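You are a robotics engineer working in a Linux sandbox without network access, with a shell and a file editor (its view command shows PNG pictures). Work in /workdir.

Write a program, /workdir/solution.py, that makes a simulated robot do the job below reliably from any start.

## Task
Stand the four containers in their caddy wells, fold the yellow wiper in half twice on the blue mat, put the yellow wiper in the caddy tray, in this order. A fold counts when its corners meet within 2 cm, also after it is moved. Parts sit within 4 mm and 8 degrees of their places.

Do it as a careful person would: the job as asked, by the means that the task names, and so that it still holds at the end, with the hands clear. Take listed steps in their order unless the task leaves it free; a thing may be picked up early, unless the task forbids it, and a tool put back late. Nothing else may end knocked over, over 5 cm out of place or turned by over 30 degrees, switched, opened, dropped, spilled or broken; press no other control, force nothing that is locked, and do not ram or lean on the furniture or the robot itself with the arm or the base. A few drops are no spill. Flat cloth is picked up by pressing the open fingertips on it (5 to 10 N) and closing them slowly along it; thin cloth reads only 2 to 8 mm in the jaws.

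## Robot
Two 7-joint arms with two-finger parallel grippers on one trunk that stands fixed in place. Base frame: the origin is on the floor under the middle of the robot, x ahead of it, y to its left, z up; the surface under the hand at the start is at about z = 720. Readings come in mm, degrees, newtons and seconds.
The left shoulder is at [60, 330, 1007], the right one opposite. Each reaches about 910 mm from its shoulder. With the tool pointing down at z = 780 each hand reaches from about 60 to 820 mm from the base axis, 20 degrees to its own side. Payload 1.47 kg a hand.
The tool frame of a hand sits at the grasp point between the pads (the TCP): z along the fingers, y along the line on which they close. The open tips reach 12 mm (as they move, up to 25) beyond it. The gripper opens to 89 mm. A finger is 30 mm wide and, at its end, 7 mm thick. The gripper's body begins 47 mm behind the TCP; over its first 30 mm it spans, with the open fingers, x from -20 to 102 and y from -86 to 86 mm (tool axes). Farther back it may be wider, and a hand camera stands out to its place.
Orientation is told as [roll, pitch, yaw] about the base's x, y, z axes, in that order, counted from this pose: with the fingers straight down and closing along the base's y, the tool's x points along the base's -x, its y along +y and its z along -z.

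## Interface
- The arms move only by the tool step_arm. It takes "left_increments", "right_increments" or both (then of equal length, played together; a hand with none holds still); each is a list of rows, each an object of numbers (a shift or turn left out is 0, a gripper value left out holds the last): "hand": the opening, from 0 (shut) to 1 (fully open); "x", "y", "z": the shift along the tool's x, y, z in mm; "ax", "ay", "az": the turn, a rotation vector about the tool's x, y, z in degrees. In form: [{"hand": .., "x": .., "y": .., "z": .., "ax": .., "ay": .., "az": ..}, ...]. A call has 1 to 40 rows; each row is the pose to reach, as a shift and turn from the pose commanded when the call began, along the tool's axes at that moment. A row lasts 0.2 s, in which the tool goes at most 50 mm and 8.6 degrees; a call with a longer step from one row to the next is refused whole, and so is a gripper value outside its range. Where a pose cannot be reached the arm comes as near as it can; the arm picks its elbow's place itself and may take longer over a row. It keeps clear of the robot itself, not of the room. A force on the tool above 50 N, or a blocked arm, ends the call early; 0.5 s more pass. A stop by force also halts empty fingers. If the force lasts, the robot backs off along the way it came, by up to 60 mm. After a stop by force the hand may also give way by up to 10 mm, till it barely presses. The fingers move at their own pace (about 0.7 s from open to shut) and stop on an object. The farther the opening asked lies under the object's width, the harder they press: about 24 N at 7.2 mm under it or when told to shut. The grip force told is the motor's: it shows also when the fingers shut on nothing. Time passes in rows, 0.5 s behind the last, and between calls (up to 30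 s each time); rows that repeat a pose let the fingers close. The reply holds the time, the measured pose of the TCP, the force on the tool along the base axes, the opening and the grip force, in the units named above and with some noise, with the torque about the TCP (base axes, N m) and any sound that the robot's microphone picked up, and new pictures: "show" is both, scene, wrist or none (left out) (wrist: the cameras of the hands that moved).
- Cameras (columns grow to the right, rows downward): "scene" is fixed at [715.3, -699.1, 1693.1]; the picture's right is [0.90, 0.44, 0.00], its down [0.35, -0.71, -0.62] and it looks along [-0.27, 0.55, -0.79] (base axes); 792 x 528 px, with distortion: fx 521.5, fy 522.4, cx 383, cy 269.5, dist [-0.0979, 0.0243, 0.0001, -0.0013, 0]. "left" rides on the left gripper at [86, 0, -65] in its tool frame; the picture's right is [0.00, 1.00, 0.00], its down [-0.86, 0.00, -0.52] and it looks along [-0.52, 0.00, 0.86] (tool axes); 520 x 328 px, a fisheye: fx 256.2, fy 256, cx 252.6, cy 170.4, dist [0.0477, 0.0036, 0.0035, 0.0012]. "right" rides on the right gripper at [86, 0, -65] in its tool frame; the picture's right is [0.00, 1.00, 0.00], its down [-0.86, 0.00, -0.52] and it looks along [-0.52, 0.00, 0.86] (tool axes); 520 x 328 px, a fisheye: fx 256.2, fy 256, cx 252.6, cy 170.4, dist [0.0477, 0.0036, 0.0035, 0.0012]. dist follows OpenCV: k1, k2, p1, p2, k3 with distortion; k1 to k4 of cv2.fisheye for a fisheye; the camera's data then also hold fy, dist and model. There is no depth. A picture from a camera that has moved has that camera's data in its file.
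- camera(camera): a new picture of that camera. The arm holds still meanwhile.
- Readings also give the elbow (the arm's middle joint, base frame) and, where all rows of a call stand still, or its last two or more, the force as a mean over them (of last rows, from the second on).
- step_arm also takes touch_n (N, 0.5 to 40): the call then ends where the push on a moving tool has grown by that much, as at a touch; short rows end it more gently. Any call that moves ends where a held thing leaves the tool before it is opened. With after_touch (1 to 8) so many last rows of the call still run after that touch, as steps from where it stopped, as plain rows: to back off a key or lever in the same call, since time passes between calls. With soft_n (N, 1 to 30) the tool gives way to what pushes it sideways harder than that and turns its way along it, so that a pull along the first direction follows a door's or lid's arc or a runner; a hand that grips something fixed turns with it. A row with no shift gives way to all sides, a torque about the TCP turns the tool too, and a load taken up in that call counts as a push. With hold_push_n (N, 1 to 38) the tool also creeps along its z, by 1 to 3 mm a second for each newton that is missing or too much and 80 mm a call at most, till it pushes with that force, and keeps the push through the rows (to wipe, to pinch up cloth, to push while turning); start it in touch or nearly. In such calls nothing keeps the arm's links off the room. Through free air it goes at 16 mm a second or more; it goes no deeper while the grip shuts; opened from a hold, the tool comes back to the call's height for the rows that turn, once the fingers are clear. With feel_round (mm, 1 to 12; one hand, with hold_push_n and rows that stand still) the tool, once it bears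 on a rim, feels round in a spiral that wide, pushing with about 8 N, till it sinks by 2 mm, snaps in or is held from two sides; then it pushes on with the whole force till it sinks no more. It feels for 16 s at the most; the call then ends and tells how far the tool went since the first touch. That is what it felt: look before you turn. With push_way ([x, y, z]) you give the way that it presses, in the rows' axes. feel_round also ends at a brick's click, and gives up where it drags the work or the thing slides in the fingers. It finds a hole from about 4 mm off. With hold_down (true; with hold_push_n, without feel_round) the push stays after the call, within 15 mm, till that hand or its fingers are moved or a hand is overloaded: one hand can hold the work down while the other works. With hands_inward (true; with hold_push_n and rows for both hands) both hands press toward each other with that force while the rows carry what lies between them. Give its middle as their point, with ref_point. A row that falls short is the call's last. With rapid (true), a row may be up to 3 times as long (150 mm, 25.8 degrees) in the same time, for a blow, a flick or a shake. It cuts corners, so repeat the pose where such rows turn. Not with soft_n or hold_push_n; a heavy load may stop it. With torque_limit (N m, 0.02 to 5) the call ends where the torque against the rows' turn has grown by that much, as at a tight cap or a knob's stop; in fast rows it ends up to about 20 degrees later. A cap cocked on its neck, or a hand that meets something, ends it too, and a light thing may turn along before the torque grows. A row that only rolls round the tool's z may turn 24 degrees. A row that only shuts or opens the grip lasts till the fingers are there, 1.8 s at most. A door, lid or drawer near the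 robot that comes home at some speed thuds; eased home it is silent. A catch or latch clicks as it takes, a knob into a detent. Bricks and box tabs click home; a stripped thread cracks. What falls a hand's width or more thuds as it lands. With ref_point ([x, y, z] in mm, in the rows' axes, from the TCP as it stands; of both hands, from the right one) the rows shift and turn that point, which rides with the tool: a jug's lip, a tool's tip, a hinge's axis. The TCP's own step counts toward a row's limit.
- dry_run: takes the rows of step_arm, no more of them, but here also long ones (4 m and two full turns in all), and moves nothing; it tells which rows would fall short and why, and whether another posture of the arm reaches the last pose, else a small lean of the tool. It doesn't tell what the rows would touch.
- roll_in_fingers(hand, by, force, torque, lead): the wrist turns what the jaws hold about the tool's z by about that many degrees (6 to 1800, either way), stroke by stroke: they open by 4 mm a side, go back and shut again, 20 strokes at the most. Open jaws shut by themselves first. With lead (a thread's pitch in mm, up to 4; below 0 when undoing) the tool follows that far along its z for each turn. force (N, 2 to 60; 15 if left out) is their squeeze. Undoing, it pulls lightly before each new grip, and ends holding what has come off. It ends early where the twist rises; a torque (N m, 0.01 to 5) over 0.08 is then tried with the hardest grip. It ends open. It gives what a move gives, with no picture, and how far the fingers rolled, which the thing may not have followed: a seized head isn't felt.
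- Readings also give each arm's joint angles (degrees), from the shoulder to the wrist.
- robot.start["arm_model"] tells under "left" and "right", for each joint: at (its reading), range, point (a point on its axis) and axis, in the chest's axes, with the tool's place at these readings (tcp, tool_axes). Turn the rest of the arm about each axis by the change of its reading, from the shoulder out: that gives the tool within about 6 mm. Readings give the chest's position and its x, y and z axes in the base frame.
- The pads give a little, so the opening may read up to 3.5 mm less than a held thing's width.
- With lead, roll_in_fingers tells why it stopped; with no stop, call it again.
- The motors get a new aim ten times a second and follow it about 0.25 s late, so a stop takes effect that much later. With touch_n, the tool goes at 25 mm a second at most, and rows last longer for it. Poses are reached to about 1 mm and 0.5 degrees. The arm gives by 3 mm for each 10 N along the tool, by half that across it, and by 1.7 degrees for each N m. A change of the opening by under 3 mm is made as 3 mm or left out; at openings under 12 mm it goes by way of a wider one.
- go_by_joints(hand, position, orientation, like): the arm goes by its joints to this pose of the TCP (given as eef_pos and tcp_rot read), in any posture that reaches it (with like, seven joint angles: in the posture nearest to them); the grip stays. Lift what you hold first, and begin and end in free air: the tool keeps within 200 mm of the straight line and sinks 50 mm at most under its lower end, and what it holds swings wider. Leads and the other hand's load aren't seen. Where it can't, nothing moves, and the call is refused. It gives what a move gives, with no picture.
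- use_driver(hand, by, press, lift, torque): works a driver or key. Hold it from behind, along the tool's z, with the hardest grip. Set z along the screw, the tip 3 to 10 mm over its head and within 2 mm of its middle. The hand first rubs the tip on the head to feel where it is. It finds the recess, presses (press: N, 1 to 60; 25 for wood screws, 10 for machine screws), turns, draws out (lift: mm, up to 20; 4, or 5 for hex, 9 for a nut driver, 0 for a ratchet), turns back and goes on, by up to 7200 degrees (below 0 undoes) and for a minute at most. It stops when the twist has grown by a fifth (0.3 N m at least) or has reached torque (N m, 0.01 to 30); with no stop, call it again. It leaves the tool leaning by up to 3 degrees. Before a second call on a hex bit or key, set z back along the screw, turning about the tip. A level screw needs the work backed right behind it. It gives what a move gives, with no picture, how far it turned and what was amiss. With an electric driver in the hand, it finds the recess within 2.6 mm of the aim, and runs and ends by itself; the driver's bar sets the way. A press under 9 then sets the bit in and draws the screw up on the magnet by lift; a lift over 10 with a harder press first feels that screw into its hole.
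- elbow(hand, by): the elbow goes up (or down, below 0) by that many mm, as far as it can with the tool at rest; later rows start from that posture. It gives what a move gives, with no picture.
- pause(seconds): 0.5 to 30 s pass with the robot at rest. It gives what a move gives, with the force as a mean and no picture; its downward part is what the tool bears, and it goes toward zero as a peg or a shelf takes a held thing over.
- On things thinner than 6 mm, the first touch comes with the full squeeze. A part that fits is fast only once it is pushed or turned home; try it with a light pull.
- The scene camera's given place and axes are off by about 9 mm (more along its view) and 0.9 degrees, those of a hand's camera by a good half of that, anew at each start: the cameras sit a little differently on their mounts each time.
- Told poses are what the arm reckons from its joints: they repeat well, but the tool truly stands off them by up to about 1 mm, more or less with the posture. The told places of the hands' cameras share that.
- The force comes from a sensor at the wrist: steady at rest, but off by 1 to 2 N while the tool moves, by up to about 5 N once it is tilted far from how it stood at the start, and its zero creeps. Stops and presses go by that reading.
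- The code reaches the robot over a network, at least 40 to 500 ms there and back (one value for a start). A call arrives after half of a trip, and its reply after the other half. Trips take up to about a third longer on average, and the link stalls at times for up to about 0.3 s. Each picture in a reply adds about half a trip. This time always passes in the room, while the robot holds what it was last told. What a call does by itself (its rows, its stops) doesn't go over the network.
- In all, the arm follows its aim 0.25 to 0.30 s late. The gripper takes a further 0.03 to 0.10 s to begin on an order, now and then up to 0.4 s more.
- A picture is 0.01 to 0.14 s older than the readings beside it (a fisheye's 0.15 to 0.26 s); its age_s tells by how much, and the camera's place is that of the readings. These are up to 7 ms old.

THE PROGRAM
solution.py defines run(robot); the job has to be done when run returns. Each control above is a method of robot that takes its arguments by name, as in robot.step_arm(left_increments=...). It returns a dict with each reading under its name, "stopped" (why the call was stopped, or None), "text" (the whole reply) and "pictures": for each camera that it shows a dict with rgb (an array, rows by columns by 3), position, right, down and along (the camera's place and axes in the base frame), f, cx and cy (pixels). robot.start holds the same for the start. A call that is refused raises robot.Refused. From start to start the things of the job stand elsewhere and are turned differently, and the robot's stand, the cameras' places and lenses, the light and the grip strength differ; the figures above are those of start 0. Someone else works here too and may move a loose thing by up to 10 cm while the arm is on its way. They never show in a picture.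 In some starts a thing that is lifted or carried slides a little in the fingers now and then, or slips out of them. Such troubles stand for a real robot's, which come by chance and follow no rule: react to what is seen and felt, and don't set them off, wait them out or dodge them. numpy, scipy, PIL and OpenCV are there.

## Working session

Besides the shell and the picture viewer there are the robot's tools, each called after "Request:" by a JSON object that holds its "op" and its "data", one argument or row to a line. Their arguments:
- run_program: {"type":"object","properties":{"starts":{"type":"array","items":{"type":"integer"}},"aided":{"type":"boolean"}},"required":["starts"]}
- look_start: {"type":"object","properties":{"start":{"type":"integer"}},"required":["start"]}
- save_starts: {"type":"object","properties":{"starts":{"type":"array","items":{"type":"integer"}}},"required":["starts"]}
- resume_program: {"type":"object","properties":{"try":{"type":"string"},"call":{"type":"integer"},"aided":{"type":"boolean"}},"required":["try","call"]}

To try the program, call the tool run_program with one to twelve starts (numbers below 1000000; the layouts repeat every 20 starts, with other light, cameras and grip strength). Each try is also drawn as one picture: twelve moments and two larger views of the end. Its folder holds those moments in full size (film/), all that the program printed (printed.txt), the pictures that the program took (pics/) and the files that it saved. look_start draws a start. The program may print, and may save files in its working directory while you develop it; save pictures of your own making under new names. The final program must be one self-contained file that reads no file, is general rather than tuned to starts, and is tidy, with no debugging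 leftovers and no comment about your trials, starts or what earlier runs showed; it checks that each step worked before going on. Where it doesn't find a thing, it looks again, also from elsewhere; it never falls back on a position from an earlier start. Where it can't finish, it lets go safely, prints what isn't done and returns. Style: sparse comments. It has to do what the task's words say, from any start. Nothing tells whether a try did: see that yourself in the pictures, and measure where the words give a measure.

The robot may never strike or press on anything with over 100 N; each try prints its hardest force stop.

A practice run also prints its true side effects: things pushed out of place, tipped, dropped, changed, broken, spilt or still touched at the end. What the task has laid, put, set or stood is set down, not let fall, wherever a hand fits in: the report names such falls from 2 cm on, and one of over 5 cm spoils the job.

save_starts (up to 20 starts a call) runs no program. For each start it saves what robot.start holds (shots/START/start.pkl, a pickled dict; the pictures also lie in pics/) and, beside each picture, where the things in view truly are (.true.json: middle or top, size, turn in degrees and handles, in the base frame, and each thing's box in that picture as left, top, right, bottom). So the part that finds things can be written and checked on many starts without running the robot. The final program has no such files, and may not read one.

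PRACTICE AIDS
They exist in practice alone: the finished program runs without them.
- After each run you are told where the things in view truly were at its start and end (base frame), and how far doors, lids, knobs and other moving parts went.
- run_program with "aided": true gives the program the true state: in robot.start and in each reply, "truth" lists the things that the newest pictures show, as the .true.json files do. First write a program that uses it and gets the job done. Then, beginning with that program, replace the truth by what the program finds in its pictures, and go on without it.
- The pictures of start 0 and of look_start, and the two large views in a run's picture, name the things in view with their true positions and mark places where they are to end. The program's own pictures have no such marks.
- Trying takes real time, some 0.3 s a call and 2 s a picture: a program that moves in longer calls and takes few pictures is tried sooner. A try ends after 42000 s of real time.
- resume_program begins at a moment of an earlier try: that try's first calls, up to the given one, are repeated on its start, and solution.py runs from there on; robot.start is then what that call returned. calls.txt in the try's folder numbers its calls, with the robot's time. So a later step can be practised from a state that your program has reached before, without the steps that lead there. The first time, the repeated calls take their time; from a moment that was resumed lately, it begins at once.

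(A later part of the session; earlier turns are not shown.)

```bash
cd /workdir; sed -n 300,400p src/p4_cloth.py
```

```text
        """Take the first of these holds that is within reach."""
        hand, hold = next(((h, hold) for h, hold in options if any(self.grips(h, hold))), (None, None))
        if hand is None:
            raise Trouble("the wiper cannot be taken where it lies")
        note("  HOLD", hand, hold.tip, hold.out, float(hold.belief), "depth", hold.depth, "true", nearest_true(hold.tip))  #D
        if not self.holding:
            self.arms.park([OTHER[hand]])
        belief = (hold.belief + 0.1) * (1 if self.gather(hand, hold) else 0.25)
        self.holding = {hand: belief, **{h: 0.3 * earlier for h, earlier in self.holding.items()}}
        self.crumpled = False

    def stretch(self, pair):
        """Draw the hands apart till the cloth between them is taut."""
        def pull():
            return (self.arms.read("right", "force") - self.arms.read("left", "force"))[:2] @ heading(pair.line) / 2
        slack = pull()
        while pull() - slack < 0.9 and pair.gap < 385:
            wider = pair._replace(gap=pair.gap + (6 if 245 < pair.gap < 285 else 10))
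            self.wiper.sweep([pair, wider], 60)
            pair = wider
        note("  stretch", pair.gap, pull(), slack)  #D
        return pair._replace(gap=pair.gap - 7)

    def hang(self):
        """Lift the wiper so that it hangs free, and taut where both hands hold it."""
        wiper = self.wiper
        hang = Pair(wiper.near_edge / 2 + 280, wiper.lane + 80, 90, 260, HANG_HEIGHT, 0, 180)
        newest = next(iter(self.holding))
        if len(self.holding) == 1:
            self.arms.park([OTHER[newest]])
            wiper.draw(newest, [self.arms.pose(newest)._replace(z=MAT_Z + 400), pair_poses(hang)[newest]], 150)
            return hang
        take = wiper.pair()
        gap, inward = take.gap - 15, getattr(hang, newest)
        high = take._replace(x=np.clip(take.x, 400, 560), height=190, gap=gap, splay=splay_for(gap))
        if self.flapped:
            hang = hang._replace(left=185, right=0)
        yaw = np.clip(getattr(take, newest), inward - 40, inward + 40)
        hang = hang._replace(gap=gap, splay=high.splay, **{newest: yaw})
        wiper.sweep([take, take._replace(height=50, splay=high.splay), high, hang], 130)
        return self.stretch(hang)

    def lay(self, hang, anchor):
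        """Draw the hanging wiper over the bench's edge onto the mat."""
        wiper = self.wiper
        right = wiper.lane + (55 if anchor == "right" else max(140 - hang.gap, -85))
        start = hang._replace(y=right + hang.gap / 2, splay=splay_for(hang.gap))
        end = start._replace(x=min(wiper.near_edge + 325, 725 - np.clip(hang.gap - 280, 0, 70)), height=20)
        if "right" not in self.holding:
            start, end = start._replace(y=start.y - 270), end._replace(y=end.y - 40)
        self.arms.raise_elbows(self.holding)
        wiper.sweep([hang, *wiper.over_the_edge(start, 120), end], hands=self.holding)
        wiper.spot = np.array(shifted(end, -135)[:2])
        return end

    def put_down(self, hand, end):
        """Let go of a hold, brushing it outward so that it comes to lie flat."""
        self.arms.grip([hand], 11 + self.arms.width(hand))
        clear = shifted(end, 24, gap=end.gap + 48, height=12)
        self.arms.move({hand: within_reach(hand, pair_poses(clear)[hand])}, speed=40)
        self.arms.grip([hand], 34)
        # Taut cloth can stay hooked on a fingertip, and drops off as the hand rises toward the other one.
        slack = clear._replace(gap=min(clear.gap, 450 - end.gap), height=156)
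        self.arms.move({hand: within_reach(hand, pair_poses(slack)[hand])}, rest=1)
        del self.holding[hand]

    def draw_aside(self, anchor):
        """Swing the trailing end toward the free hand, and leave the cloth slack.

        An edge that was held at both ends lies folded over as a flap; turning the held corner inward undoes that fold.
        """
        side, tip = SIDE[anchor], fingertips(self.arms.pose(anchor))[:2]
        way, yaw = np.clip(self.wiper.lane + 350 - tip[1], 40, 170), 180 + side * (60 if self.flapped else -125)
        out, slack = (over_mat(tip + [x, side * y], 20, yaw) for x, y in ((-15, way), (-27, way - 17)))
        self.wiper.draw(anchor, [out, tilted(slack, (0, -22 * (anchor == "left")))])

    def look_beside(self, anchor):
        wiper, hand = self.wiper, OTHER[anchor]
        spot = np.array([max(wiper.near_edge + 160, 420), self.arms.pose(anchor).y - 240 * SIDE[anchor]])
        self.arms.raise_elbows()
        view = self.bench.look_from({hand: within_reach(hand, view_pose(spot, 400, 180))})[hand]
        outline = Outline(view, spot, wiper.near_edge)
        show(outline)  #D
        return outline

    @staticmethod
    def crossing(outline, length, quality=0.4):
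        """The pair at both sides of the wiper, this far from its near edge; None unless that edge lies whole."""
        tips = sorted((c.tip for c in outline.corners() if c.quality > quality), key=lambda tip: tip[0])[:2]
        if len(tips) < 2 or abs(norm(tips[0] - tips[1]) - CLOTH + 3) > 10:
            return None
        ends = []
        for tip, way in zip(sorted(tips, key=lambda tip: -tip[1]), (-1, 1)):
            side = np.roll(outline.points, -norm(outline.points - tip).argmin(), 0)[::way]
            ends.append(side[np.argmax(norm(side - tip) > length - 1)])
        left, right = ends
        return Pair(*(left + right) / 2, bearing(left - right), norm(left - right) - 28, 8, 180, 180)

    def midline(self, outline):
        """The pair at both ends of the middle line, if the wiper lies flat to well beyond it."""
        hem, near, take, beyond = (self.crossing(outline, length) for length in (12, 110, CLOTH / 2, 205))
```

```bash
cd /workdir; sed -n '/^class Containers/,$p' src/p3_bench.py
```

```text
class Containers:
    """Stands the containers in their wells; what only the left hand reaches is first set down for the right."""

    def __init__(self, bench):
        self.bench, self.arms = bench, bench.arms
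        self.gripped, self.slid = None, 0
        self.tries = dict.fromkeys(CONTAINERS, 0)
        self.lost = {c for c in CONTAINERS if c not in bench.standing}
        self.raised_at = {h: np.zeros((0, 2)) for h in HANDS}

    @staticmethod
    def opening(container):
        return min(2 * container.radius + 24, JAW_SPAN)

    def gaps(self, grasps, container):
        """The gap that the open hand keeps in each grasp. A low rim may be under the fingertips, not between them."""
        bench, opening = self.bench, self.opening(container)
        obstacles = bench.obstacles(container)
        tall, every = (bench.clearance(grasps, opening, obstacles[obstacles[:, 2] > z]) for z in (WELL_TOP, 0))
        takes_rim = bench.clearance(grasps, opening - 28, obstacles[obstacles[:, 2] == TRAY_TOP]) == 0
        return np.minimum(tall, np.where(takes_rim, -8, every + 3))

    def best_grasp(self, hand, container, spot, prefer):
        """The pose and clearance of the best grasp at a spot, or None where the hand does not reach."""
        poses = [Pose(*spot, MAT_Z + container.grasp, yaw) for yaw in np.arange(0, 360, 10.0)]
        poses = [p for p in poses if reachable(hand, p, turn=140) and reachable(hand, p._replace(z=TRAVEL_Z))]
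        if not poses:
            return None
        gaps = self.gaps(poses, container)
        best = np.argmax(np.minimum(gaps, 22) - 0.02 * np.abs(wrap(np.array([p.yaw for p in poses]) - prefer)))
        return poses[best], gaps[best]

    def choose_hand(self, container):
        """The right hand where it has a good grasp, else the hand with the better one."""
        spot = self.bench.standing[container]
        grasps = {h: self.best_grasp(h, container, spot, 270 if h == "right" else 180) for h in HANDS}
        options = [(min(g[1], 10) + (h == "right"), h) for h, g in grasps.items() if g]
        return max(options, default=(-100, "left"))

    def urgency(self, container):
        """Those that can be grasped come first, and of them the ones that stand in the way of the others."""
        bench, ease = self.bench, 5.5
        if container in bench.propped:
            ease = 8
        elif container in bench.standing:
            ease = min(self.choose_hand(container)[0], 6) - bench.standing[container][1] / 2000
        elif container in bench.lying and norm(bench.lying[container][0] - bench.caddy[:2]) < 280:
            ease = 6.5
        return ease - self.tries[container] // 2

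    def view_of(self, spot, yaw):
        """A view from beside a spot, by a hand that gets there."""
        spot = np.minimum(spot, [self.bench.middle + 150, np.inf])
        options = [(h, view_pose(spot - 80 * heading(a), 330, a)) for a in (yaw, 180, 240, 120) for h in HANDS]
        hand, pose = max(options, key=lambda o: min(reach_margin(*o), 30, 150 - abs(wrist_turn(*o)))
                         + 5 * (o[1].yaw == yaw) + SIDE[o[0]] * spot[1] / 1000)
        self.arms.park([OTHER[hand]])
        return self.bench.look_from({hand: within_reach(hand, pose)})[hand]

    def search(self, container):
        """Look for a container from more and more places, and from nearer by at whatever resembles it."""
        bench = self.bench
        bench.propped.pop(container, None)
        last, tries = bench.standing.pop(container, bench.lying.pop(container, [(0, 300)])[0]), self.tries[container]
        yaws, least = np.roll([180, 250, 110], tries // 2), 0.73 if tries % 4 < 3 else 0.6
        for yaw, y in itertools.product(yaws, sorted((300, 60, -300, 500, -150), key=lambda y: abs(y - last[1]))):
            view = self.view_of(np.array([bench.middle - 40, y]), yaw)
            if self.is_seated(view, container):
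                bench.seated.add(container)
                return
            spot, fit = max(find_upright([view], container, [bench.middle + 30, y], (250, 400)),
                            find_lying([view], container, [bench.middle + 30, y], (240, 330))[::2], key=lambda f: f[1])
            if fit > 0.5:
                views = [view, self.view_of(spot, 235 if yaw == 180 else 180)]
                if tries % 4 < 3 and bench.from_wells(spot) < 140:
                    around = [bench.look_at_caddy((130, y), 180 + y) for y in (90, -90)]
                    if all(self.is_seated(v, container) for v in around):
                        bench.seated.add(container)
                    if container in bench.seated or bench.note_propped(around + views[1:], container):
                        return
                if (bench.note_lying(views, container, spot)
                        or bench.note_containers(views, [container], spot, 130, least)):
                    return
        self.tries[container] += 2
        raise Trouble(f"the {container.name} was not found")

    def is_seated(self, view, container):
        well = self.bench.well(container)
        spot, fit = find_upright([view], container._replace(bands=container.bands[1:]), well, 12, CADDY_FLOOR)
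        note("  seated?", container.name, spot - well, round(fit, 2))  #D
        return norm(spot - well) < min(9, 30 * (fit - 0.55))

    def aim(self, hand, container):
        """Bring the open hand over the container, looking again on the way; gives the grasp."""
        bench, arms = self.bench, self.arms
        arms.park([OTHER[hand]])
        for _ in range(4):
            known = bench.standing[container]
            prefer = (270 if hand == "right" else 180) + (0, -60, 40, -110)[self.tries[container] % 4]
            plan = self.best_grasp(hand, container, known, prefer)
            if not plan:
                break
            grasp = plan[0]
            arms.rise([hand], TRAVEL_Z)
            arms.go({hand: grasp._replace(z=TRAVEL_Z)}, opening=JAW_SPAN, rest=2, speed=240)
            view = bench.look(hand)
            for other, spot in list(bench.standing.items()):
                if other is not container and norm(spot - known) < 220:
                    bench.note_containers([view], [other], spot, 110, least=0.85)
            spot, fit = find_upright([view], container, known, 120, bench.ground(known))
            note("  over", container.name, spot, round(fit, 2), off(container, spot))  #D
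            if fit < (0.35 if norm(spot - known) < 8 else 0.6):
                break
            bench.standing[container] = spot
            if norm(spot - known) > 12:
                continue
            grasp = grasp._replace(x=spot[0], y=spot[1])
            gap = bench.clearance([grasp], self.opening(container), bench.obstacles(container))[0]
            if gap < min(4, plan[1] - 3):
                continue
            arms.go({hand: grasp._replace(z=MAT_Z + container.height + 30)}, opening=self.opening(container), rest=2)
            near = bench.look(hand)
            spot, fit = find_upright([near], container, grasp[:2], 16, bench.ground(known))
            note("  near", container.name, spot, round(fit, 2), off(container, spot), "yaw", grasp.yaw, "gap", gap)  #D
            if norm(spot - grasp[:2]) < (8 if fit > 0.6 else 4) and fit > 0.35:
                bench.standing[container] = spot
                return grasp._replace(x=spot[0], y=spot[1])
        raise Trouble(f"the {container.name} is not where it was seen")

    def holds(self, hand, container):
        return abs(self.arms.width(hand) - 2 * container.radius + 2) < 4.5

    def bands(self, hand, container):
        """The colours down the near side of the held container, 1 mm apart."""
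        position, axes = self.arms.frame(hand)
        ring = container.radius * heading(np.arange(-30, 31, 10)).T
        depths = np.arange(container.height) + container.grasp - container.height
        view = self.bench.look(hand)
        return np.log(view.sample(view.rgb, position + np.array([lift(ring, d) for d in depths]) @ axes.T).mean(1) + 15)

    def sag(self, hand, container):
        """How far the container has slid down in the fingers since they took it."""
        now, count = self.bands(hand, container), container.height - 50
        changes = [now[shift:shift + count] - self.gripped[:count] for shift in range(46)]
        sag = np.argmin([np.abs(change - change.mean(0)).mean() for change in changes])
        note("  sag", sag)  #D
        return sag

    def close_on(self, hand, container, grasp):
        if self.arms.move({hand: grasp}, speed=25, touch_n=5):
            raise Trouble(f"the hand met something over the {container.name}")
        self.arms.grip([hand], 2 * container.radius - 9)
        note("  grip", hand, self.arms.width(hand), self.arms.read(hand, "gripper_force"), self.arms.read(hand, "force"))  #D
        if not self.holds(hand, container):
            raise Trouble(f"the {container.name} is not in the fingers")
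        self.gripped, self.slid = self.bands(hand, container), 0

    def pick(self, hand, container):
        grasp = self.aim(hand, container)
        self.arms.go({hand: grasp._replace(z=self.arms.pose(hand).z)})
        self.close_on(hand, container, grasp)

    def route(self, hand, container, goal, heights):
        """The lowest and shortest clear way to a pose over the goal, as poses to pass."""
        start, obstacles = self.arms.pose(hand), self.bench.obstacles(container)
        load = container._replace(grasp=container.grasp + self.slid)
        yaws = np.array([start.yaw, wound(hand, goal).yaw])
        ends = np.array([start[:2], goal[:2]])
        half = 180, np.ptp(ends[:, 1]) / 2 + 120
        vias = plane_grid([self.bench.middle, ends[:, 1].mean()], half, 30.0).reshape(-1, 2)
        vias = np.vstack([ends.mean(0), vias[np.argsort(norm(vias - ends[0]) + norm(vias - ends[1]))[:280]]])
        for levels in sorted(itertools.combinations_with_replacement(heights + load.grasp, 2), key=max):
            first, last = (Pose(*p, z, yaw) for p, z, yaw in zip(ends, levels, yaws))
            if not (reachable(hand, first, 4) and reachable(hand, last, 4)):
                continue
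            tight = self.bench.clearance([first, last], 2 * container.radius, obstacles, load).min()
            for via, turn in itertools.product(vias, (0.5, 1, 0)):
                corners = first, Pose(*via, last.z, first.yaw + turn * (last.yaw - first.yaw)), last
                poses = np.vstack([np.linspace(a, b, 16) for a, b in zip(corners, corners[1:])])
                if reachable(hand, corners[1], 4) and self.bench.clearance(
                        poses, 2 * container.radius, obstacles, load).min() > np.clip(tight - 2, 3, 14):
                    return corners
        raise Trouble(f"there is no clear way for the {container.name}")

    def carry(self, hand, container, goal, heights):
        way = self.route(hand, container, goal, heights)
        note("  route", np.round(way).tolist())  #D
        for pose, speed in zip(way, (80, 160, 160)):
            self.arms.go({hand: pose}, speed=speed)
            self.bench.standing[container] = np.array(pose[:2])
            if not self.holds(hand, container) or pose is way[0] and self.sag(hand, container) > self.slid + 12:
                raise Trouble(f"the {container.name} slipped")
        self.slid = self.sag(hand, container)

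    def free_spot(self, hand, container):
        """A clear place on the mat, near the hand, where the right hand can take the container."""
        bench, here = self.bench, np.array(self.arms.pose(hand)[:2])
        obstacles = bench.obstacles(container)
        spots = plane_grid([bench.middle - 30, 0], (135, 330), 15.0).reshape(-1, 2)
        room = norm(spots[:, None] - obstacles[:, :2]).min(1) - container.radius
        room[bench.in_tray(spots)] = 0
        cost = norm(spots - here) + 0.5 * spots[:, 1] + 8 * np.maximum(70 - room, 0)
        for k in np.argsort(cost):
            taken = self.best_grasp("right", container, spots[k], 270) if room[k] > 20 else None
            if taken and taken[1] > 15 and reach_margin("right", taken[0]._replace(z=TRAVEL_Z)) > 30:
                put = self.best_grasp(hand, container, spots[k], self.arms.pose(hand).yaw)
                if put and put[1] > 15:
                    return put[0]
        raise Trouble("there is no free place on the mat")

    def let_go(self, hand, container):
        self.arms.grip([hand], self.opening(container) - 8)
        self.arms.rise([hand], TRAVEL_Z, speed=150)

    def set_down(self, hand, container, heights):
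        goal = self.free_spot(hand, container)
        self.carry(hand, container, goal, heights)
        if self.arms.pose(hand).z > goal.z + self.slid + 50:
            self.arms.move({hand: goal._replace(z=goal.z + self.slid + 45)}, speed=100)
        self.arms.feel_down(hand, goal.z - 12, 3)
        note("  set", bool(self.arms.state["stopped"]), self.arms.pose(hand).z - goal.z, self.arms.read(hand, "force"))  #D
        self.let_go(hand, container)

    def seat_pose(self, container):
        bench = self.bench
        poses = [Pose(*bench.well(container), CADDY_FLOOR + container.grasp, bench.caddy[2] + yaw) for yaw in (270, 90)]
        gaps = bench.clearance(poses, self.opening(container) - 8, bench.obstacles(container))
        return poses[int(gaps[0] < min(gaps[1], 8))]

    def insert(self, container):
        """Lower the held container into its well; tells whether it went down to the floor."""
        arms = self.arms
        for _ in range(3):
            caddy, seat = self.bench.caddy, self.seat_pose(container)
            self.carry("right", container, seat, OVER_WELLS)
            if self.slid > 4:
                return False
            arms.go({"right": seat._replace(z=seat.z + 55)}, speed=100, rest=2)
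            if not self.bench.check_caddy(self.bench.look("right")):
                return False
            if self.bench.caddy is caddy:
                break
        arms.feel_down("right", seat.z + 36, 3, 25)
        arms.move({"right": seat._replace(z=arms.pose("right").z)})
        arms.move({"right": seat._replace(z=seat.z - 5)}, speed=14, touch_n=4)
        note("  down", bool(arms.state["stopped"]), np.array(arms.pose("right")) - seat, arms.read("right", "force"))  #D
        for radius in (4, 8, None):
            if not self.holds("right", container):
                raise Trouble(f"the {container.name} slipped")
            short = arms.pose("right").z - seat.z
            if short < 14 or short - self.sag("right", container) < 14:
                return True
            if radius:
                arms.send({"right": [{"z": 0.0}] * 2}, hold_push_n=8, feel_round=radius)
                note("  feel", np.array(arms.pose("right")) - seat, arms.state["text"][-300:])  #D
        return False

    def raising(self, container, middle, angle):
        """Poses that take a lying container with a slanted hand, turn it upright and set it down."""
        ground = self.bench.ground(middle)
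        length = min(0.57 * container.height, 62) + 31 - container.radius
        take = Pose(*(middle + heading(angle) * (length - container.height / 2)), ground + 31, angle, 45)
        high, put = take._replace(z=ground + length + 30), take._replace(z=ground + length, pitch=-45)
        return [take, high, high._replace(pitch=0), high._replace(pitch=-45), put]

    def raisers(self, container, middle, angle, slack=0):
        """The hands that can stand a container up from this place, and have not tried that twice before."""
        bench, poses = self.bench, self.raising(container, middle, angle)
        hands = [h for h in HANDS if np.sum(norm(self.raised_at[h] - middle) < 40 + slack) < 2
                 and all(reachable(h, p, 30 + slack, 125 - slack / 2) for p in poses + [poses[0]._replace(z=TRAVEL_Z)])]
        has_room = (hands and not bench.in_tray(middle, -60 - slack)
                    and bench.on_mat(np.array(poses[0][:2]), 40 + slack)
                    and min(wrist(p)[0] for p in poses) > 200 + slack
                    and bench.clearance(poses, JAW_SPAN, bench.obstacles(container)).min() > 15 + slack)
        return sorted(hands, key=lambda h: -min(reach_margin(h, p) for p in poses)) if has_room else []

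    def lying_grasps(self, container):
        """The hands and poses that take a lying container from above and the gaps that they keep, the best first."""
        bench, options = self.bench, []
        (middle, angle), (foot, axis) = bench.lying[container], bench.rest(container)
        lengths = np.minimum(container.height / 2 + np.array([0, -20, 20]), container.body - 15)
        shifts = (0, -12, 12) if bench.in_tray(middle, -45) and container not in bench.propped else (0,)
        for hand, length, shift, turn, lean in itertools.product(HANDS, lengths, shifts, (0, 180), (0, -25, 25)):
            x, y, z = foot + length * axis + lift(shift * heading(angle + 90), 0)
            pose = Pose(x, y, max(z + 3, bench.ground(middle) + 28), angle + turn)
            pose = within_reach(hand, tilted(pose, lean * heading(angle)), 178)
            if reachable(hand, pose, 0) and abs(pose.roll) < 17 and abs(pose.pitch) < 30 and wrist(pose)[0] > 170:
                options.append((hand, pose._replace(z=pose.z + 0.4 * abs(pose.roll) + 0.27 * abs(pose.pitch))))
        gaps = self.gaps([p for _, p in options], container) if options else []
        if max(gaps, default=-100) < -45:
            raise Trouble(f"the {container.name} lies out of reach")
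        ease = [0.02 * min(reach_margin(h, p), 150) - abs(p.roll) - 0.3 * abs(p.pitch)
                - 0.15 * norm(fingertips(p)[:2] - middle) for h, p in options]
        order = np.argsort(-np.minimum(gaps, 15) - ease)
        return [(*options[k], gaps[k]) for k in order if gaps[k] > min(max(gaps), 5) - 10]

    def leaning_grasp(self, container):
        """The right hand's pose along the axis of a container at the wells, and the gap that it keeps."""
        foot, axis = self.bench.rest(container)
        lean = -np.degrees(np.arccos(axis[2])) * unit(axis[:2])
        point = foot + container.grasp * axis
        poses = [Pose(*point, *tilted(Pose(0, 0, 0, yaw), lean)[3:]) for yaw in range(0, 360, 10)]
        poses = [p for p in poses if reachable("right", p, turn=130)]
        if not poses:
            raise Trouble(f"the {container.name} leans out of reach")
        gaps = self.gaps(poses, container)
        best = np.argmax(np.minimum(gaps, 22) - [0.2 * abs(p.roll) + 0.02 * abs(wrist_turn("right", p)) for p in poses])
        return poses[best], gaps[best]

    def lift_out(self, container):
        """Draw a container that stands or leans at the wells out along its axis, and stand it on the mat."""
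        bench, arms = self.bench, self.arms
        grasp, axis = self.leaning_grasp(container)[0], bench.rest(container)[1]
        back = Pose(*(grasp[:3] + 60 * axis), *grasp[3:])
        over = within_reach("right", back._replace(z=HIGH_TRAVEL_Z))
        arms.park(["left"])
        arms.rise(["right"], HIGH_TRAVEL_Z)
        for pose in (over, within_reach("right", back)):
            arms.go({"right": pose}, speed=150, opening=self.opening(container))
        self.close_on("right", container, grasp)
        bench.seated.discard(container)
        bench.propped.pop(container, None)
        bench.standing[container] = np.array(over[:2])
        if axis is not UP:
            for pose in (within_reach("right", back), over, over._replace(x=min(over.x, 740), pitch=0, roll=0)):
                arms.go({"right": pose}, speed=80)
        self.set_down("right", container, OVER_WELLS)

    def look_at_lying(self, container):
        """Look at a lying container till two looks agree: from over it, or from beside it if that keeps failing."""
        bench, views = self.bench, []
        for yaw in (180, 235, 120):
            (middle, angle), (hand, grasp, _) = bench.lying[container], self.lying_grasps(container)[0]
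            if self.tries[container] % 4 < 3:
                over = within_reach(hand, grasp._replace(x=min(grasp.x, bench.middle + 170), z=TRAVEL_Z))
                self.arms.park([OTHER[hand]])
                views.append(bench.look_from({hand: over})[hand])
            else:
                views.append(self.view_of(middle, yaw))
            if not bench.note_lying(views[-2:], container, middle):
                break
            seen, heads = bench.lying[container]
            if norm(seen - middle) < 18 and abs(wrap(heads - angle)) < 15:
                return
        raise Trouble(f"the {container.name} does not lie where it was seen")

    def is_hemmed_in(self, container):
        if container in self.bench.lying:
            return self.lying_grasps(container)[0][2] < 2
        return container in self.bench.propped and self.leaning_grasp(container)[1] < 2

    def clear_round(self, container):
        """Take those containers out of their wells again that keep the hand from a fallen one."""
        bench = self.bench
        foot, axis = bench.rest(container)
        distances = {c: norm(bench.well(c) - (foot + axis * container.height / 2)[:2]) for c in bench.seated}
        for other in sorted(distances, key=distances.get):
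            if distances[other] < 125 and self.is_hemmed_in(container):
                note("  CLEAR", other.name, distances[other])  #D
                self.lift_out(other)
                self.search(container)

    def take_lying(self, hand, container, grasp):
        self.arms.park([OTHER[hand]])
        self.arms.rise([hand], grasp.z + 150)
        self.arms.go({hand: within_reach(hand, grasp._replace(z=grasp.z + 150))}, opening=self.opening(container))
        self.arms.go({hand: grasp._replace(z=grasp.z + 70)}, speed=120)
        self.arms.feel_down(hand, grasp.z, 5, 25)
        self.arms.grip([hand], 2 * container.radius - 9)
        if not self.holds(hand, container):
            raise Trouble(f"the {container.name} is not in the fingers")

    def lay_for_raising(self, container):
        """Move a lying container to where a slanted hand has room for it."""
        bench, grasps = self.bench, self.lying_grasps(container)[:12]
        middle, angle = bench.lying[container]
        spots = plane_grid([bench.middle, 0], (150, 510), 20.0).reshape(-1, 2)
        room = norm(spots[:, None] - bench.obstacles(container)[:, :2]).min(1)
        cost = norm(spots - middle) + 12 * np.maximum(95 - room, 0) + 2 * np.abs(spots[:, 0] - bench.middle)
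        spots = [spots[k] for k in np.argsort(cost) if room[k] > 60]
        tilt = np.degrees(np.arcsin(bench.rest(container)[1][2]))
        for (hand, grasp, _), slack, spot, heads in itertools.product(grasps, (10, 0), spots, (90, 270, 135, 225, 180)):
            pitch = np.clip(grasp.pitch + tilt * heading(grasp.yaw - angle)[0], -30, 30)
            goal = Pose(*(spot + turned(grasp[:2] - middle, heads - angle)), grasp.z + MAT_Z - bench.ground(middle),
                        grasp.yaw + heads - angle, pitch, grasp.roll)
            if (reachable(hand, goal) and reachable(hand, goal._replace(z=TRAVEL_Z))
                    and self.raisers(container, spot, heads, slack)
                    and bench.clearance([goal], JAW_SPAN, bench.obstacles(container))[0] > 15):
                break
        else:
            raise Trouble(f"there is no room to stand the {container.name} up")
        note("  LAY", hand, np.array(grasp), _, np.array(goal), slack)  #D
        self.take_lying(hand, container, grasp)
        high = grasp.z + 150
        for pose in (self.arms.pose(hand)._replace(z=high), goal._replace(z=high), goal._replace(z=goal.z + 25)):
            self.arms.go({hand: within_reach(hand, pose, 170)}, speed=130)
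        self.arms.feel_down(hand, MAT_Z + 24, 3)
        self.let_go(hand, container)
        bench.propped.pop(container, None)
        bench.lying[container] = spot, heads

    def stand_up(self, container):
        bench, arms = self.bench, self.arms
        if container in bench.propped:
            self.lay_for_raising(container)
        for _ in range(3):
            self.look_at_lying(container)
            if hands := self.raisers(container, *bench.lying[container]):
                break
            self.lay_for_raising(container)
        else:
            raise Trouble(f"the {container.name} cannot be stood up")
        hand = hands[0]
        self.raised_at[hand] = np.vstack([self.raised_at[hand], bench.lying[container][0]])
        take, *turn, put = self.raising(container, *bench.lying[container])
        self.take_lying(hand, container, take)
        for pose in turn:
            arms.go({hand: pose}, speed=80)
        arms.feel_down(hand, put.z - 10, 3)
        arms.grip([hand], self.opening(container))
        arms.move({hand: Pose(*(put[:2] - 60 * heading(put.yaw)), put.z + 60, *put[3:])}, speed=80)
        arms.park([hand])
        del bench.lying[container]
        bench.standing[container] = put[:2] + (31 - container.radius) * heading(put.yaw)

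    def stand(self, container):
        bench = self.bench
        if container in bench.propped:
            self.lift_out(container)
        if self.choose_hand(container)[1] == "left":
            self.pick("left", container)
            self.set_down("left", container, OVER_MAT)
        self.pick("right", container)
        if self.insert(container):
            self.let_go("right", container)
            bench.standing.pop(container)
            bench.seated.add(container)
        else:
            note("TROUBLE not inserted", container.name)  #D
            self.set_down("right", container, OVER_WELLS)
        # Feeling for the well may have dragged the caddy along.
        if norm(self.arms.pose("right")[:2] - bench.well(container)) > 2.5:
            bench.look_at_caddy()

    def confirm(self):
        """Look at the wells, from a second side too where a container does not show."""
        bench = self.bench
        doubtful = set(bench.seated)
        for spot, yaw in (((0, 10), 270), ((20, -40), 90), ((190, 0), 180)):
            view = bench.look_at_caddy(spot, yaw)
            doubtful = {c for c in doubtful if not self.is_seated(view, c)}
            if not doubtful:
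                break
        bench.seated -= doubtful

    def empty_hands(self):
        """Set down what a hand still holds, where it is, and come clear."""
        arms = self.arms
        for hand in HANDS:
            if arms.width(hand) > 15 and arms.read(hand, "gripper_force") > 5:
                arms.feel_down(hand, MAT_Z + 28, 3, 25)
            arms.grip([hand], min(arms.width(hand) + 18, JAW_SPAN))
        arms.rise(HANDS, TRAVEL_Z, speed=100)

    def run(self):
        bench, tries = self.bench, self.tries
        while True:
            left = [c for c in CONTAINERS if c not in bench.seated and tries[c] < CONTAINER_TRIES]
            if not left:
                self.confirm()
                self.lost = {c for c in CONTAINERS if c not in bench.seated and tries[c] < CONTAINER_TRIES}
                if not self.lost:
                    return
                continue
            container = left[0]
            try:
                for container in [c for c in left if c in self.lost]:
                    self.search(container)
                    self.lost.remove(container)
                container = max(left, key=self.urgency)
                note("STAND", container.name, self.arms.state["t"])  #D
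                self.clear_round(container)
                if container in bench.lying:
                    self.stand_up(container)
                if container in bench.standing:
                    self.stand(container)
                tries[container] += 1
            except SETBACKS as trouble:
                note("TROUBLE", str(trouble)[:90], np.array(self.arms.pose("left")), np.array(self.arms.pose("right")), self.arms.state["t"])  #D
                print(f"Looking for the {container.name} again, since {trouble}.")
                tries[container] += 1
                self.lost.update(left if tries[container] % 3 == 0 else [container])
                self.empty_hands()
                self.arms.park(HANDS)
```

```bash
cd /workdir; cat src/p1_base.py; diff final_151.py final_158.py
```

```text
"""Stand four containers in their wells, fold the wiper twice and put it in the tray.

Lengths are in mm, angles in degrees, all in the base frame.
"""
import itertools
from collections import namedtuple
from contextlib import suppress

import cv2
import numpy as np
from scipy import ndimage
from scipy.optimize import least_squares, minimize
from scipy.spatial.transform import Rotation

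HANDS = ("left", "right")
SIDE = {"left": 1, "right": -1}
OTHER = {"left": "right", "right": "left"}
SHOULDER = {"left": np.array([60.0, 330.0, 1007.0]), "right": np.array([60.0, -330.0, 1007.0])}
ARM_SPAN, WRIST_BACK, WRIST_SIDE = 649.0, 247.0, 76.0
CAMERA_MOUNT = np.array([86.0, 0.0, -65.0])
JAW_SPAN, FINGERTIP = 89.0, 24.0
MAT_Z, MAT_DEPTH = 720.0, 410.0
VIEW_PITCH = 19.0

# A tool pose: yaw 0 has the camera on the robot's side, pitch tips the fingers toward the camera, roll sideways.
Pose = namedtuple("Pose", "x y z yaw pitch roll", defaults=(0.0, 0.0))


class Trouble(Exception):
    """A step did not work and may be tried again."""


# A picture that shows too little leaves a fit without data, which ends in a ValueError.
SETBACKS = (Trouble, ValueError)


def heading(angle):
    return np.array([np.cos(np.radians(angle)), np.sin(np.radians(angle))])


def bearing(v):
    return np.degrees(np.arctan2(v[1], v[0]))


def wrap(angle, period=360.0):
    return (angle + period / 2) % period - period / 2


def norm(v):
    return np.linalg.norm(v, axis=-1)


def unit(v):
    return v / max(norm(v), 1e-9)


def lift(xy, z):
    xy = np.asarray(xy, float)
    return np.concatenate([xy, np.broadcast_to(z, xy.shape[:-1])[..., None]], -1)


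def tool_axes(yaw, pitch=0.0, roll=0.0):
    return Rotation.from_euler("xyz", [roll, pitch, yaw], degrees=True).as_matrix() @ np.diag([-1.0, 1.0, -1.0])


def turn_of(step):
    """At most how far the tool turns in a step from one pose to another."""
    return np.hypot(np.abs(step[..., 3]) + np.abs(step[..., 5]), step[..., 4])


def azimuth(hand, xy):
    return bearing(np.asarray(xy[:2]) - SHOULDER[hand][:2])


def wrist_turn(hand, pose):
    """Turn of the last joint from its middle, which has the camera pointing away from the shoulder."""
    return wrap(pose.yaw - azimuth(hand, pose) - 180)


def wound(hand, pose):
    """The pose, its yaw counted the way round that keeps the wrist off its stops."""
    return pose._replace(yaw=azimuth(hand, pose) + 180 + wrist_turn(hand, pose))


def wrist(pose):
    return pose[:3] - WRIST_BACK * tool_axes(*pose[3:])[:, 2]


def arm_span(hand, pose):
    """The distance from the shoulder to the wrist."""
    along, q = tool_axes(*pose[3:])[:, 2], wrist(pose) - SHOULDER[hand]
    return np.hypot(q @ along, norm(q - (q @ along) * along) - WRIST_SIDE)


def reach_margin(hand, pose):
    return min(ARM_SPAN - arm_span(hand, pose), arm_span(hand, pose) - 170)


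def reachable(hand, pose, margin=12.0, turn=155.0):
    return reach_margin(hand, pose) > margin and abs(wrist_turn(hand, pose)) < turn


def fingertips(pose):
    return pose[:3] + FINGERTIP * tool_axes(*pose[3:])[:, 2]


def tilted(pose, tilt):
    """The pose, tilted about the fingertips so that they point this way (degrees along x and y)."""
    axes = Rotation.from_rotvec([tilt[1], -tilt[0], 0], degrees=True).as_matrix() @ tool_axes(*pose[3:])
    roll, pitch, yaw = Rotation.from_matrix(axes * [-1, 1, -1]).as_euler("xyz", degrees=True)
    return Pose(*(fingertips(pose) - FINGERTIP * axes[:, 2]), pose.yaw + wrap(yaw - pose.yaw), pitch, roll)


def over_mat(xy, height, yaw):
    """The upright pose that has the fingertips this high over the mat."""
    return Pose(xy[0], xy[1], MAT_Z + FINGERTIP + height, yaw)


def within_reach(hand, pose, least_span=205.0):
    """The pose, tilted as far as the arm needs to reach it."""
    for tilt in np.arange(0, 36, 1.0) * np.sign(arm_span(hand, pose) - ARM_SPAN / 2):
        found = tilted(pose, tilt * heading(azimuth(hand, pose)))
        if least_span < arm_span(hand, found) < ARM_SPAN - 15:
            break
    return found


def view_pose(xy, height, yaw, pitch=VIEW_PITCH):
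    """The pose that puts the hand's camera this high over a point of the mat."""
    return Pose(*(lift(xy, MAT_Z + height) - tool_axes(yaw, pitch) @ CAMERA_MOUNT), yaw, pitch)


class View:
    """A fisheye picture with its camera; `mount` corrects the camera's told place and axes, `gain` its colour cast."""

    def __init__(self, picture, mount, gain):
        self.picture = picture
        self.rgb = (np.asarray(picture["rgb"]) * gain).astype(np.float32)
        self.tones = cv2.GaussianBlur(np.log(self.rgb + 15), (0, 0), 0.8)
        self.remount(mount)

    def remount(self, mount):
        told = np.array([self.picture[k] for k in ("right", "down", "along")], float).T
        self.origin = np.array(self.picture["position"], float) + told @ mount[:3]
        self.axes = told @ Rotation.from_rotvec(mount[3:], degrees=True).as_matrix()

    def _radius(self, t):
        k, s = self.picture["dist"], t * t
        return t * (1 + s * (k[0] + s * (k[1] + s * (k[2] + s * k[3]))))

    def project(self, points):
        c, q = self.picture, (np.asarray(points, float) - self.origin) @ self.axes
        r = np.maximum(np.hypot(q[..., 0], q[..., 1]), 1e-9)
        scale = self._radius(np.arctan2(r, q[..., 2])) / r
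        return q[..., :2] * scale[..., None] * [c["f"], c["fy"]] + [c["cx"], c["cy"]]

    def rays(self, pixels):
        c = self.picture
        q = (np.asarray(pixels, float) - [c["cx"], c["cy"]]) / [c["f"], c["fy"]]
        r = np.maximum(norm(q), 1e-9)
        grid = np.linspace(0, 1.5, 600)
        t = np.interp(r, self._radius(grid), grid)
        return lift(q * (np.sin(t) / r)[..., None], np.cos(t)) @ self.axes.T

    def on_plane(self, pixels, z):
        d = self.rays(pixels)
        return self.origin[:2] + d[..., :2] * ((z - self.origin[2]) / np.minimum(d[..., 2], -1e-3))[..., None]

    def sees(self, points, border):
        uv = self.project(points)
        return np.all((uv > border) & (uv < np.array(self.rgb.shape[1::-1]) - border), -1)

    def sample(self, image, points):
        """The image's values at these points of the room, zero outside the picture."""
        uv = self.project(points)
        count = uv.size // 2
        padded = np.zeros((-(-count // 512) * 512, 2), np.float32)
        padded[:count] = uv.reshape(-1, 2)
        out = cv2.remap(image, padded.reshape(-1, 512, 2), None, cv2.INTER_LINEAR)
        return out.reshape((-1,) + image.shape[2:])[:count].reshape(uv.shape[:-1] + image.shape[2:])


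class Arms:
    """Straight moves in the base frame, for one hand or both."""

    def __init__(self, robot):
        self.robot = robot
        self.state = robot.start

    def read(self, hand, name):
        return np.array(self.state[f"{hand}_{name}"], float)

    def frame(self, hand):
        roll, pitch, yaw = self.read(hand, "tcp_rot")
        return self.read(hand, "eef_pos"), tool_axes(yaw, pitch, roll)

    def pose(self, hand):
        """The measured pose, its yaw counted the way that the wrist is wound."""
        position, (roll, pitch, yaw) = self.read(hand, "eef_pos"), self.read(hand, "tcp_rot")
        wound = azimuth(hand, position) + 180 + SIDE[hand] * self.read(hand, "joint angles")[6]
        return Pose(*position, wound + wrap(yaw - wound), pitch, roll)

    def width(self, hand):
        return float(self.read(hand, "grip_width"))

    def rows(self, hand, poses, opening=None):
        position, axes = self.frame(hand)
        rows = []
        for pose in poses:
            shift = axes.T @ (np.array(pose[:3]) - position)
            turn = Rotation.from_matrix(axes.T @ tool_axes(*pose[3:])).as_rotvec(degrees=True)
            rows.append(dict(zip(("x", "y", "z", "ax", "ay", "az"), map(float, [*shift, *turn]))))
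            if opening is not None:
                rows[-1]["hand"] = float(np.clip(opening / JAW_SPAN, 0, 1))
        return rows

    def send(self, rows, **options):
        try:
            self.state = self.robot.step_arm(**{f"{h}_increments": r for h, r in rows.items()}, **options)
        except self.robot.Refused as refusal:
            raise Trouble(f"a move was refused ({refusal})") from refusal
        short(self)  #D
        return self.state["stopped"]

    def play(self, tracks, opening=None, **options):
        """Pass through these poses, one a row, with rows put in where a step is too long."""
        paths = np.array([[self.pose(h), *track] for h, track in tracks.items()])
        paths[..., 3] = np.unwrap(paths[..., 3], period=360)
        steps = np.diff(paths, axis=1)
        parts = 1 + np.maximum(norm(steps[..., :3]) / 49.5, turn_of(steps) / 8.4).max(0).astype(int)
        paths = paths[:, :1] + np.cumsum(np.repeat(steps / parts[:, None], parts, 1), 1)
        for first in range(0, paths.shape[1], 40):
            rows = {h: self.rows(h, path[first:first + 40], opening) for h, path in zip(tracks, paths)}
            if stopped := self.send(rows, **options):
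                return stopped
        return None

    def move(self, goals, speed=200.0, opening=None, rest=0, **options):
        """Go straight to the goals."""
        legs, steps = {}, 1
        for hand, goal in goals.items():
            legs[hand] = start, end = np.array([self.pose(hand), wound(hand, goal)])
            steps = max(steps, norm(end[:3] - start[:3]) / (0.2 * speed), turn_of(end - start) / 8)
        shares = np.r_[np.linspace(0, 1, int(np.ceil(steps)) + 1)[1:], np.ones(rest)]
        return self.play({h: [Pose(*(a + (b - a) * s)) for s in shares] for h, (a, b) in legs.items()},
                         opening, **options)

    def go(self, goals, **options):
        stopped = self.move(goals, **options)
        short = [h for h, goal in goals.items() if norm(self.read(h, "eef_pos") - goal[:3]) > 8]
        if stopped or short:
            raise Trouble(f"a move ended early ({stopped or 'out of reach'})")

    def rise(self, hands, z, **options):
        low = {h: self.pose(h)._replace(z=z) for h in hands if self.pose(h).z < z - 2}
        low = {h: pose if reach_margin(h, pose) > 8 else within_reach(h, pose) for h, pose in low.items()}
        if low:
            self.move(low, **options)

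    def grip(self, hands, opening):
        return self.send({h: [{"hand": float(np.clip(opening / JAW_SPAN, 0, 1))}] for h in hands})

    def feel_down(self, hand, z, force=4.0, speed=12.0):
        """Lower the hand to z or to a touch; tells whether it touched."""
        return bool(self.move({hand: self.pose(hand)._replace(z=z)}, speed=speed, touch_n=force))

    def raise_elbows(self, hands=HANDS):
        """Straight moves let the elbows sink sideways, where they meet the trunk or the other arm."""
        for hand in hands:
            aside = (self.read(hand, "elbow") - SHOULDER[hand])[:2] @ heading(azimuth(hand, self.pose(hand)) + 90)
            if abs(aside) > 60:
                before = np.r_[self.pose(hand), self.state["t"]]  #D
                with suppress(self.robot.Refused):
                    self.state = self.robot.elbow(hand=hand, by=250)
                note("  elbow", hand, round(aside), round((self.read(hand, "elbow") - SHOULDER[hand])[:2] @ heading(azimuth(hand, self.pose(hand)) + 90)), np.r_[self.pose(hand), self.state["t"]] - before)  #D

    def park(self, hands):
        """Bring the hands to their own sides, with the elbows up."""
        homes = {h: Pose(380.0, 550.0 if h == "left" else -480.0, 1020.0, 180.0) for h in hands}
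        away = [h for h in hands if norm(self.read(h, "eef_pos") - homes[h][:3]) > 10]
        self.rise(away, 930.0)
        if away:
            self.move({h: homes[h] for h in away}, speed=240)
        for hand in away:
            like = [-SIDE[hand] * azimuth(hand, homes[hand]), -20, 0, 125, 0, 75, 0]
            twisted = np.abs(self.read(hand, "joint angles") - like)
            if twisted[2] > 35 or twisted.max() > 70 or norm(self.read(hand, "eef_pos") - homes[hand][:3]) > 10:
                with suppress(self.robot.Refused):
                    self.state = self.robot.go_by_joints(hand=hand, position=list(homes[hand][:3]),
                                                         orientation=[0, 0, 180], like=[float(a) for a in like])
1429,1431c1429,1431
< SPREAD_ROUNDS, WORK_SECONDS = 20, 5400
< # What the jaws read on a ridge that is surely one layer, on any clean ridge of one layer, and on one of two layers.
< TOP_LAYER, ONE_LAYER, TWO_LAYERS = (1.8, 3.05), (1.7, 3.8), (3.3, 8.6)
---
> WORK_SECONDS = 6400
> # What the jaws read on a ridge that is surely one layer, on any clean one of one layer, and at the sides of a strip.
> TOP_LAYER, ONE_LAYER, OPEN_SIDE, FOLDED_SIDE = (1.8, 3.05), (1.7, 3.8), (4.35, 8.6), (3.3, 8.6)
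1484a1485
>         self.vain_searches = 0
1492c1493,1496
<     def look(self, hands=HANDS):
---
>     def worth_going_on(self):
>         return self.arms.state["t"] < WORK_SECONDS and self.vain_searches < 3
> 
>     def look(self):
1496c1500
<             options = [(h, view_pose(self.spot, 400 + 10 * attempt, yaw)) for h in hands for yaw in (180, 150, 210)]
---
>             options = [(h, view_pose(self.spot, 400 + 10 * attempt, yaw)) for h in HANDS for yaw in (180, 150, 210)]
1503a1508
>                     self.vain_searches += 1
1507c1512
<             shift, self.spot = norm(outline.middle - self.spot), outline.middle
---
>             shift, self.spot, self.vain_searches = norm(outline.middle - self.spot), outline.middle, 0
1768,1770c1773,1778
<         clear = pair_poses(shifted(end, 24, gap=end.gap + 48, height=12))[hand]
<         self.arms.move({hand: within_reach(hand, clear)}, speed=40)
<         self.wiper.release([hand], 34)
---
>         clear = shifted(end, 24, gap=end.gap + 48, height=12)
>         self.arms.move({hand: within_reach(hand, pair_poses(clear)[hand])}, speed=40)
>         self.arms.grip([hand], 34)
>         # Taut cloth can stay hooked on a fingertip, and drops off as the hand rises toward the other one.
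>         slack = clear._replace(gap=min(clear.gap, 450 - end.gap), height=156)
>         self.arms.move({hand: within_reach(hand, pair_poses(slack)[hand])}, rest=1)
1792c1800
<     def crossing(outline, length):
---
>     def crossing(outline, length, quality=0.4):
1794c1802
<         tips = sorted((c.tip for c in outline.corners() if c.quality > 0.4), key=lambda tip: tip[0])[:2]
---
>         tips = sorted((c.tip for c in outline.corners() if c.quality > quality), key=lambda tip: tip[0])[:2]
1806,1808c1814,1820
<         take, beyond = (self.crossing(outline, length) for length in (CLOTH / 2, 205))
<         flat = take and all(CLOTH - short < pair.gap + 28 < CLOTH + 4 for pair, short in ((take, 18), (beyond, 23)))
<         return take if flat and self.wiper.can_take(take) else None
---
>         hem, near, take, beyond = (self.crossing(outline, length) for length in (12, 110, CLOTH / 2, 205))
>         if not (take and all(CLOTH - short < pair.gap + 28 < CLOTH + 4 for pair, short in ((take, 18), (beyond, 23)))):
>             return None
>         # Where the cloth lies sheared, the fold line is turned half way toward a right angle with its sides.
>         shear = wrap(bearing(np.subtract(near[:2], hem[:2])) + 90 - take.line)
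>         take = take._replace(line=take.line + 0.5 * np.clip(shear, -3, 3) - 0.25)
>         return take if self.wiper.can_take(take) else None
1811c1823
<         take = self.crossing(outline, CLOTH / 8)
---
>         take = self.crossing(outline, CLOTH / 8, 0.2)
1858c1870,1874
<                 return take
---
>                 self.wiper.pinch(pair_poses(take))
>                 if self.wiper.reads(HANDS, ONE_LAYER):
>                     return take
>                 self.wiper.unpinch(HANDS)
>                 outline = self.wiper.look()
1865c1881
<         """Spread the wiper, from a known hold if there is one; gives the pair that takes it for the first fold."""
---
>         """Spread the wiper, from a known hold if there is one, and pinch its middle line; gives that pair."""
1867c1883
<         for count in range(SPREAD_ROUNDS):
---
>         while self.wiper.worth_going_on():
1869c1885
<                 if take := self.round([] if count else known):
---
>                 if take := self.round(known):
1874a1891
>             known = []
1884,1892d1900
<     def gather(self, take, opening, push, widths):
<         """Pinch the fold line, and again if a ridge has jammed in the fingers or lacks a layer."""
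<         wiper = self.wiper
<         wiper.pinch(pair_poses(take), opening, push)
<         for change in (-4, 2):
<             if not wiper.reads(HANDS, widths):
<                 wiper.unpinch(HANDS, opening)
<                 wiper.pinch(pair_poses(take), opening + change, push)
< 
1896d1903
<         self.gather(take, PINCH_OPENING, 8, ONE_LAYER)
1915c1922,1932
<         return Pair(*(middle - 2 * heading(turn + 90)), turn + 90, 114, 3, 180, 0, splay=1)
---
>         return Pair(*(middle + turned((-2, -2), turn)), turn + 90, 114, 3, 180, 0, splay=1)
> 
>     def gather(self, take):
>         """Pinch widely, which takes both layers alike, and again if a ridge has jammed or lacks a layer."""
>         wiper = self.wiper
>         for attempt, opening in enumerate(WIDE_OPENING + np.array([0, -4, 2])):
>             if attempt:
>                 wiper.unpinch(HANDS, WIDE_OPENING)
>             wiper.pinch(pair_poses(take), opening, 6)
>             if wiper.reads(["left"], OPEN_SIDE) and wiper.reads(["right"], FOLDED_SIDE):
>                 return
1918c1935
<         """Leaves a packet with the new fold on its far side. A wide pinch takes both layers alike."""
---
>         """Leaves a packet with the new fold on its far side."""
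1920c1937
<         self.gather(take, WIDE_OPENING, 6, TWO_LAYERS)
---
>         self.gather(take)
1965c1982
<         fan = max(spread, self.stagger, spread / 2 + top.setback(self.tip, self.diagonal))
---
>         fan = max(spread, self.stagger, spread / 2 + 1.15 * top.setback(self.tip, self.diagonal))
1967a1985,1990
>     @staticmethod
>     def meet(place, fan, curl, limit):
>         apart = np.hypot(fan, curl)
>         print(f"{place}, " + (f"the corners lie {apart:.0f} mm apart." if apart < np.inf else "a corner is turned in."))
>         return apart < limit
> 
1982,1984c2005
<         apart = np.hypot(fan, curl)
<         print(f"On the mat, the corners lie {apart:.0f} mm apart.")
<         return apart < 20
---
>         return self.meet("On the mat", fan, curl, 20)
2005,2009c2026,2027
<         if not (self.is_square() and bench.in_tray(self.outline.points, -4).all()):
<             return False
<         apart = np.hypot(*self.measure("right"))
<         print(f"In the tray, the corners lie {apart:.0f} mm apart.")
<         return apart < 17.5
---
>         inside = self.is_square() and bench.in_tray(self.outline.points, -4).all()
>         return inside and self.meet("In the tray", *self.measure("right"), 17.5)
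```

```bash
cd /workdir; diff -r src src_158 && echo same; cmp solution.py final_158.py && echo same_solution; cat dev/rp.py; cat mk.sh; nproc; for d in runs/151_start* runs/158_start*; do echo "$d $(tail -1 $d/calls.txt | cut -c1-60) | $(grep -c . $d/printed.txt) | $(tail -1 $d/printed.txt | cut -c1-80)"; done
```

```text
same
same_solution
# replay helpers for tries without logs
import sys,glob,json,os,pickle
exec(open('/workdir/solution.py').read().split("\nimport pickle, time")[0])
def note(*a): pass
np.set_printoptions(precision=1,suppress=True,linewidth=200)
def picture(f):
    j=json.load(open(f[:-4]+'.json')); j['rgb']=cv2.imread(f)[...,::-1].copy(); return j
def pics(d):
    F=[(int(os.path.basename(f).split('_')[0]),f.split('_')[-1][:-4],f) for f in glob.glob(d+'/pics/*.png')]
    return [x for x in sorted(F) if x[0] and x[1]!='scene']
class Fake:
    start={}
def bench_of(d):
    B=Bench(Fake())
    if not os.path.exists(d+'/bench.pkl'):
        it=iter(pics(d))
        def look(hand):
            n,h,f=next(it); assert h==hand; return View(picture(f),B.mounts[h],B.gains[h])
        B.look_from=lambda poses: {h:look(h) for h in poses}; B.arms.park=lambda h:0; B.note_containers=lambda *a:0
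        B.survey(0); pickle.dump((B.mounts,B.middle,B.caddy,B.heap,B.gains,B.ends),open(d+'/bench.pkl','wb'))
    B.mounts,B.middle,B.caddy,B.heap,B.gains,B.ends=pickle.load(open(d+'/bench.pkl','rb')); B.seated=set(CONTAINERS)
    return B
def views(d):
    B=bench_of(d)
    for n,h,f in pics(d):
        p=json.load(open(f[:-4]+'.json'))
        yield B,n,h,np.array(p['position']),(lambda f=f,h=h: View(picture(f),B.mounts[h],B.gains[h]))
def top(v,c,H,S,z=722):
    return np.ascontiguousarray(np.clip(v.sample(v.rgb,lift(plane_grid(c,H,2*H/(S-1)),z)),0,255)[::-1,::-1,::-1]).astype(np.uint8)
def sheet(ims,W=1560,out='/workdir/dev/m.png'):
    k=W//ims[0].shape[1]; ims=ims+[ims[0]*0]*(-len(ims)%k)
    cv2.imwrite(out,np.vstack([np.hstack(ims[i:i+k]) for i in range(0,len(ims),k)]))
def put(im,s,y=12,c=(0,0,255)): cv2.putText(im,s,(2,y),0,.42,c,1)
#!/bin/sh
cd /workdir; cat src/p*.py dev/dbg.py "$@" > solution.py; python3 -m py_compile solution.py
2
runs/151_start200 3408 5684.9 s step_arm | 254 | Not done: the wiper does not lie folded in the tray.
runs/151_start201 253 483.3 s step_arm | 3 | Done.
runs/151_start202 2488 5643.1 s go_by_joints | 33 | Not done: the wiper does not lie folded in the tray.
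runs/151_start203 1166 2458.1 s go_by_joints | 15 | Done.
runs/151_start204 577 1110.9 s go_by_joints | 4 | Done.
runs/151_start205 298 621.6 s go_by_joints | 3 | Done.
runs/151_start208 522 1053.2 s step_arm | 5 | Done.
runs/151_start212 2639 5405.4 s step_arm | 29 | Not done: the wiper does not lie folded in the tray.
runs/151_start213 965 1967.7 s step_arm | 8 | Done.
runs/151_start214 394 771.5 s step_arm | 3 | Done.
runs/151_start217 377 838.1 s go_by_joints | 5 | Done.
runs/151_start219 1383 3273.1 s step_arm | 16 | Done.
runs/158_start300 2040 4317.3 s go_by_joints | 19 | Done.
runs/158_start302 975 1965.2 s step_arm | 11 | Done.
runs/158_start306 388 845.1 s step_arm | 5 | Done.
runs/158_start307 2114 4750.6 s go_by_joints | 17 | Done.
runs/158_start309 2911 6432.6 s step_arm | 25 | Not done: the wiper does not lie folded in the tray.
runs/158_start310 2881 6458.5 s go_by_joints | 28 | Not done: the wiper does not lie folded in the tray.
runs/158_start311 1334 3302.4 s step_arm | 10 | Done.
runs/158_start312 2555 5659.6 s step_arm | 26 | Done.
runs/158_start313 280 557.8 s go_by_joints | 3 | Done.
runs/158_start315 2953 6416.0 s step_arm | 30 | Not done: the wiper does not lie folded in the tray.
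runs/158_start316 328 699.1 s step_arm | 3 | Done.
runs/158_start318 236 490.9 s step_arm | 18 | Not done: the duster can does not stand in its well; the wiper does not lie fold
```

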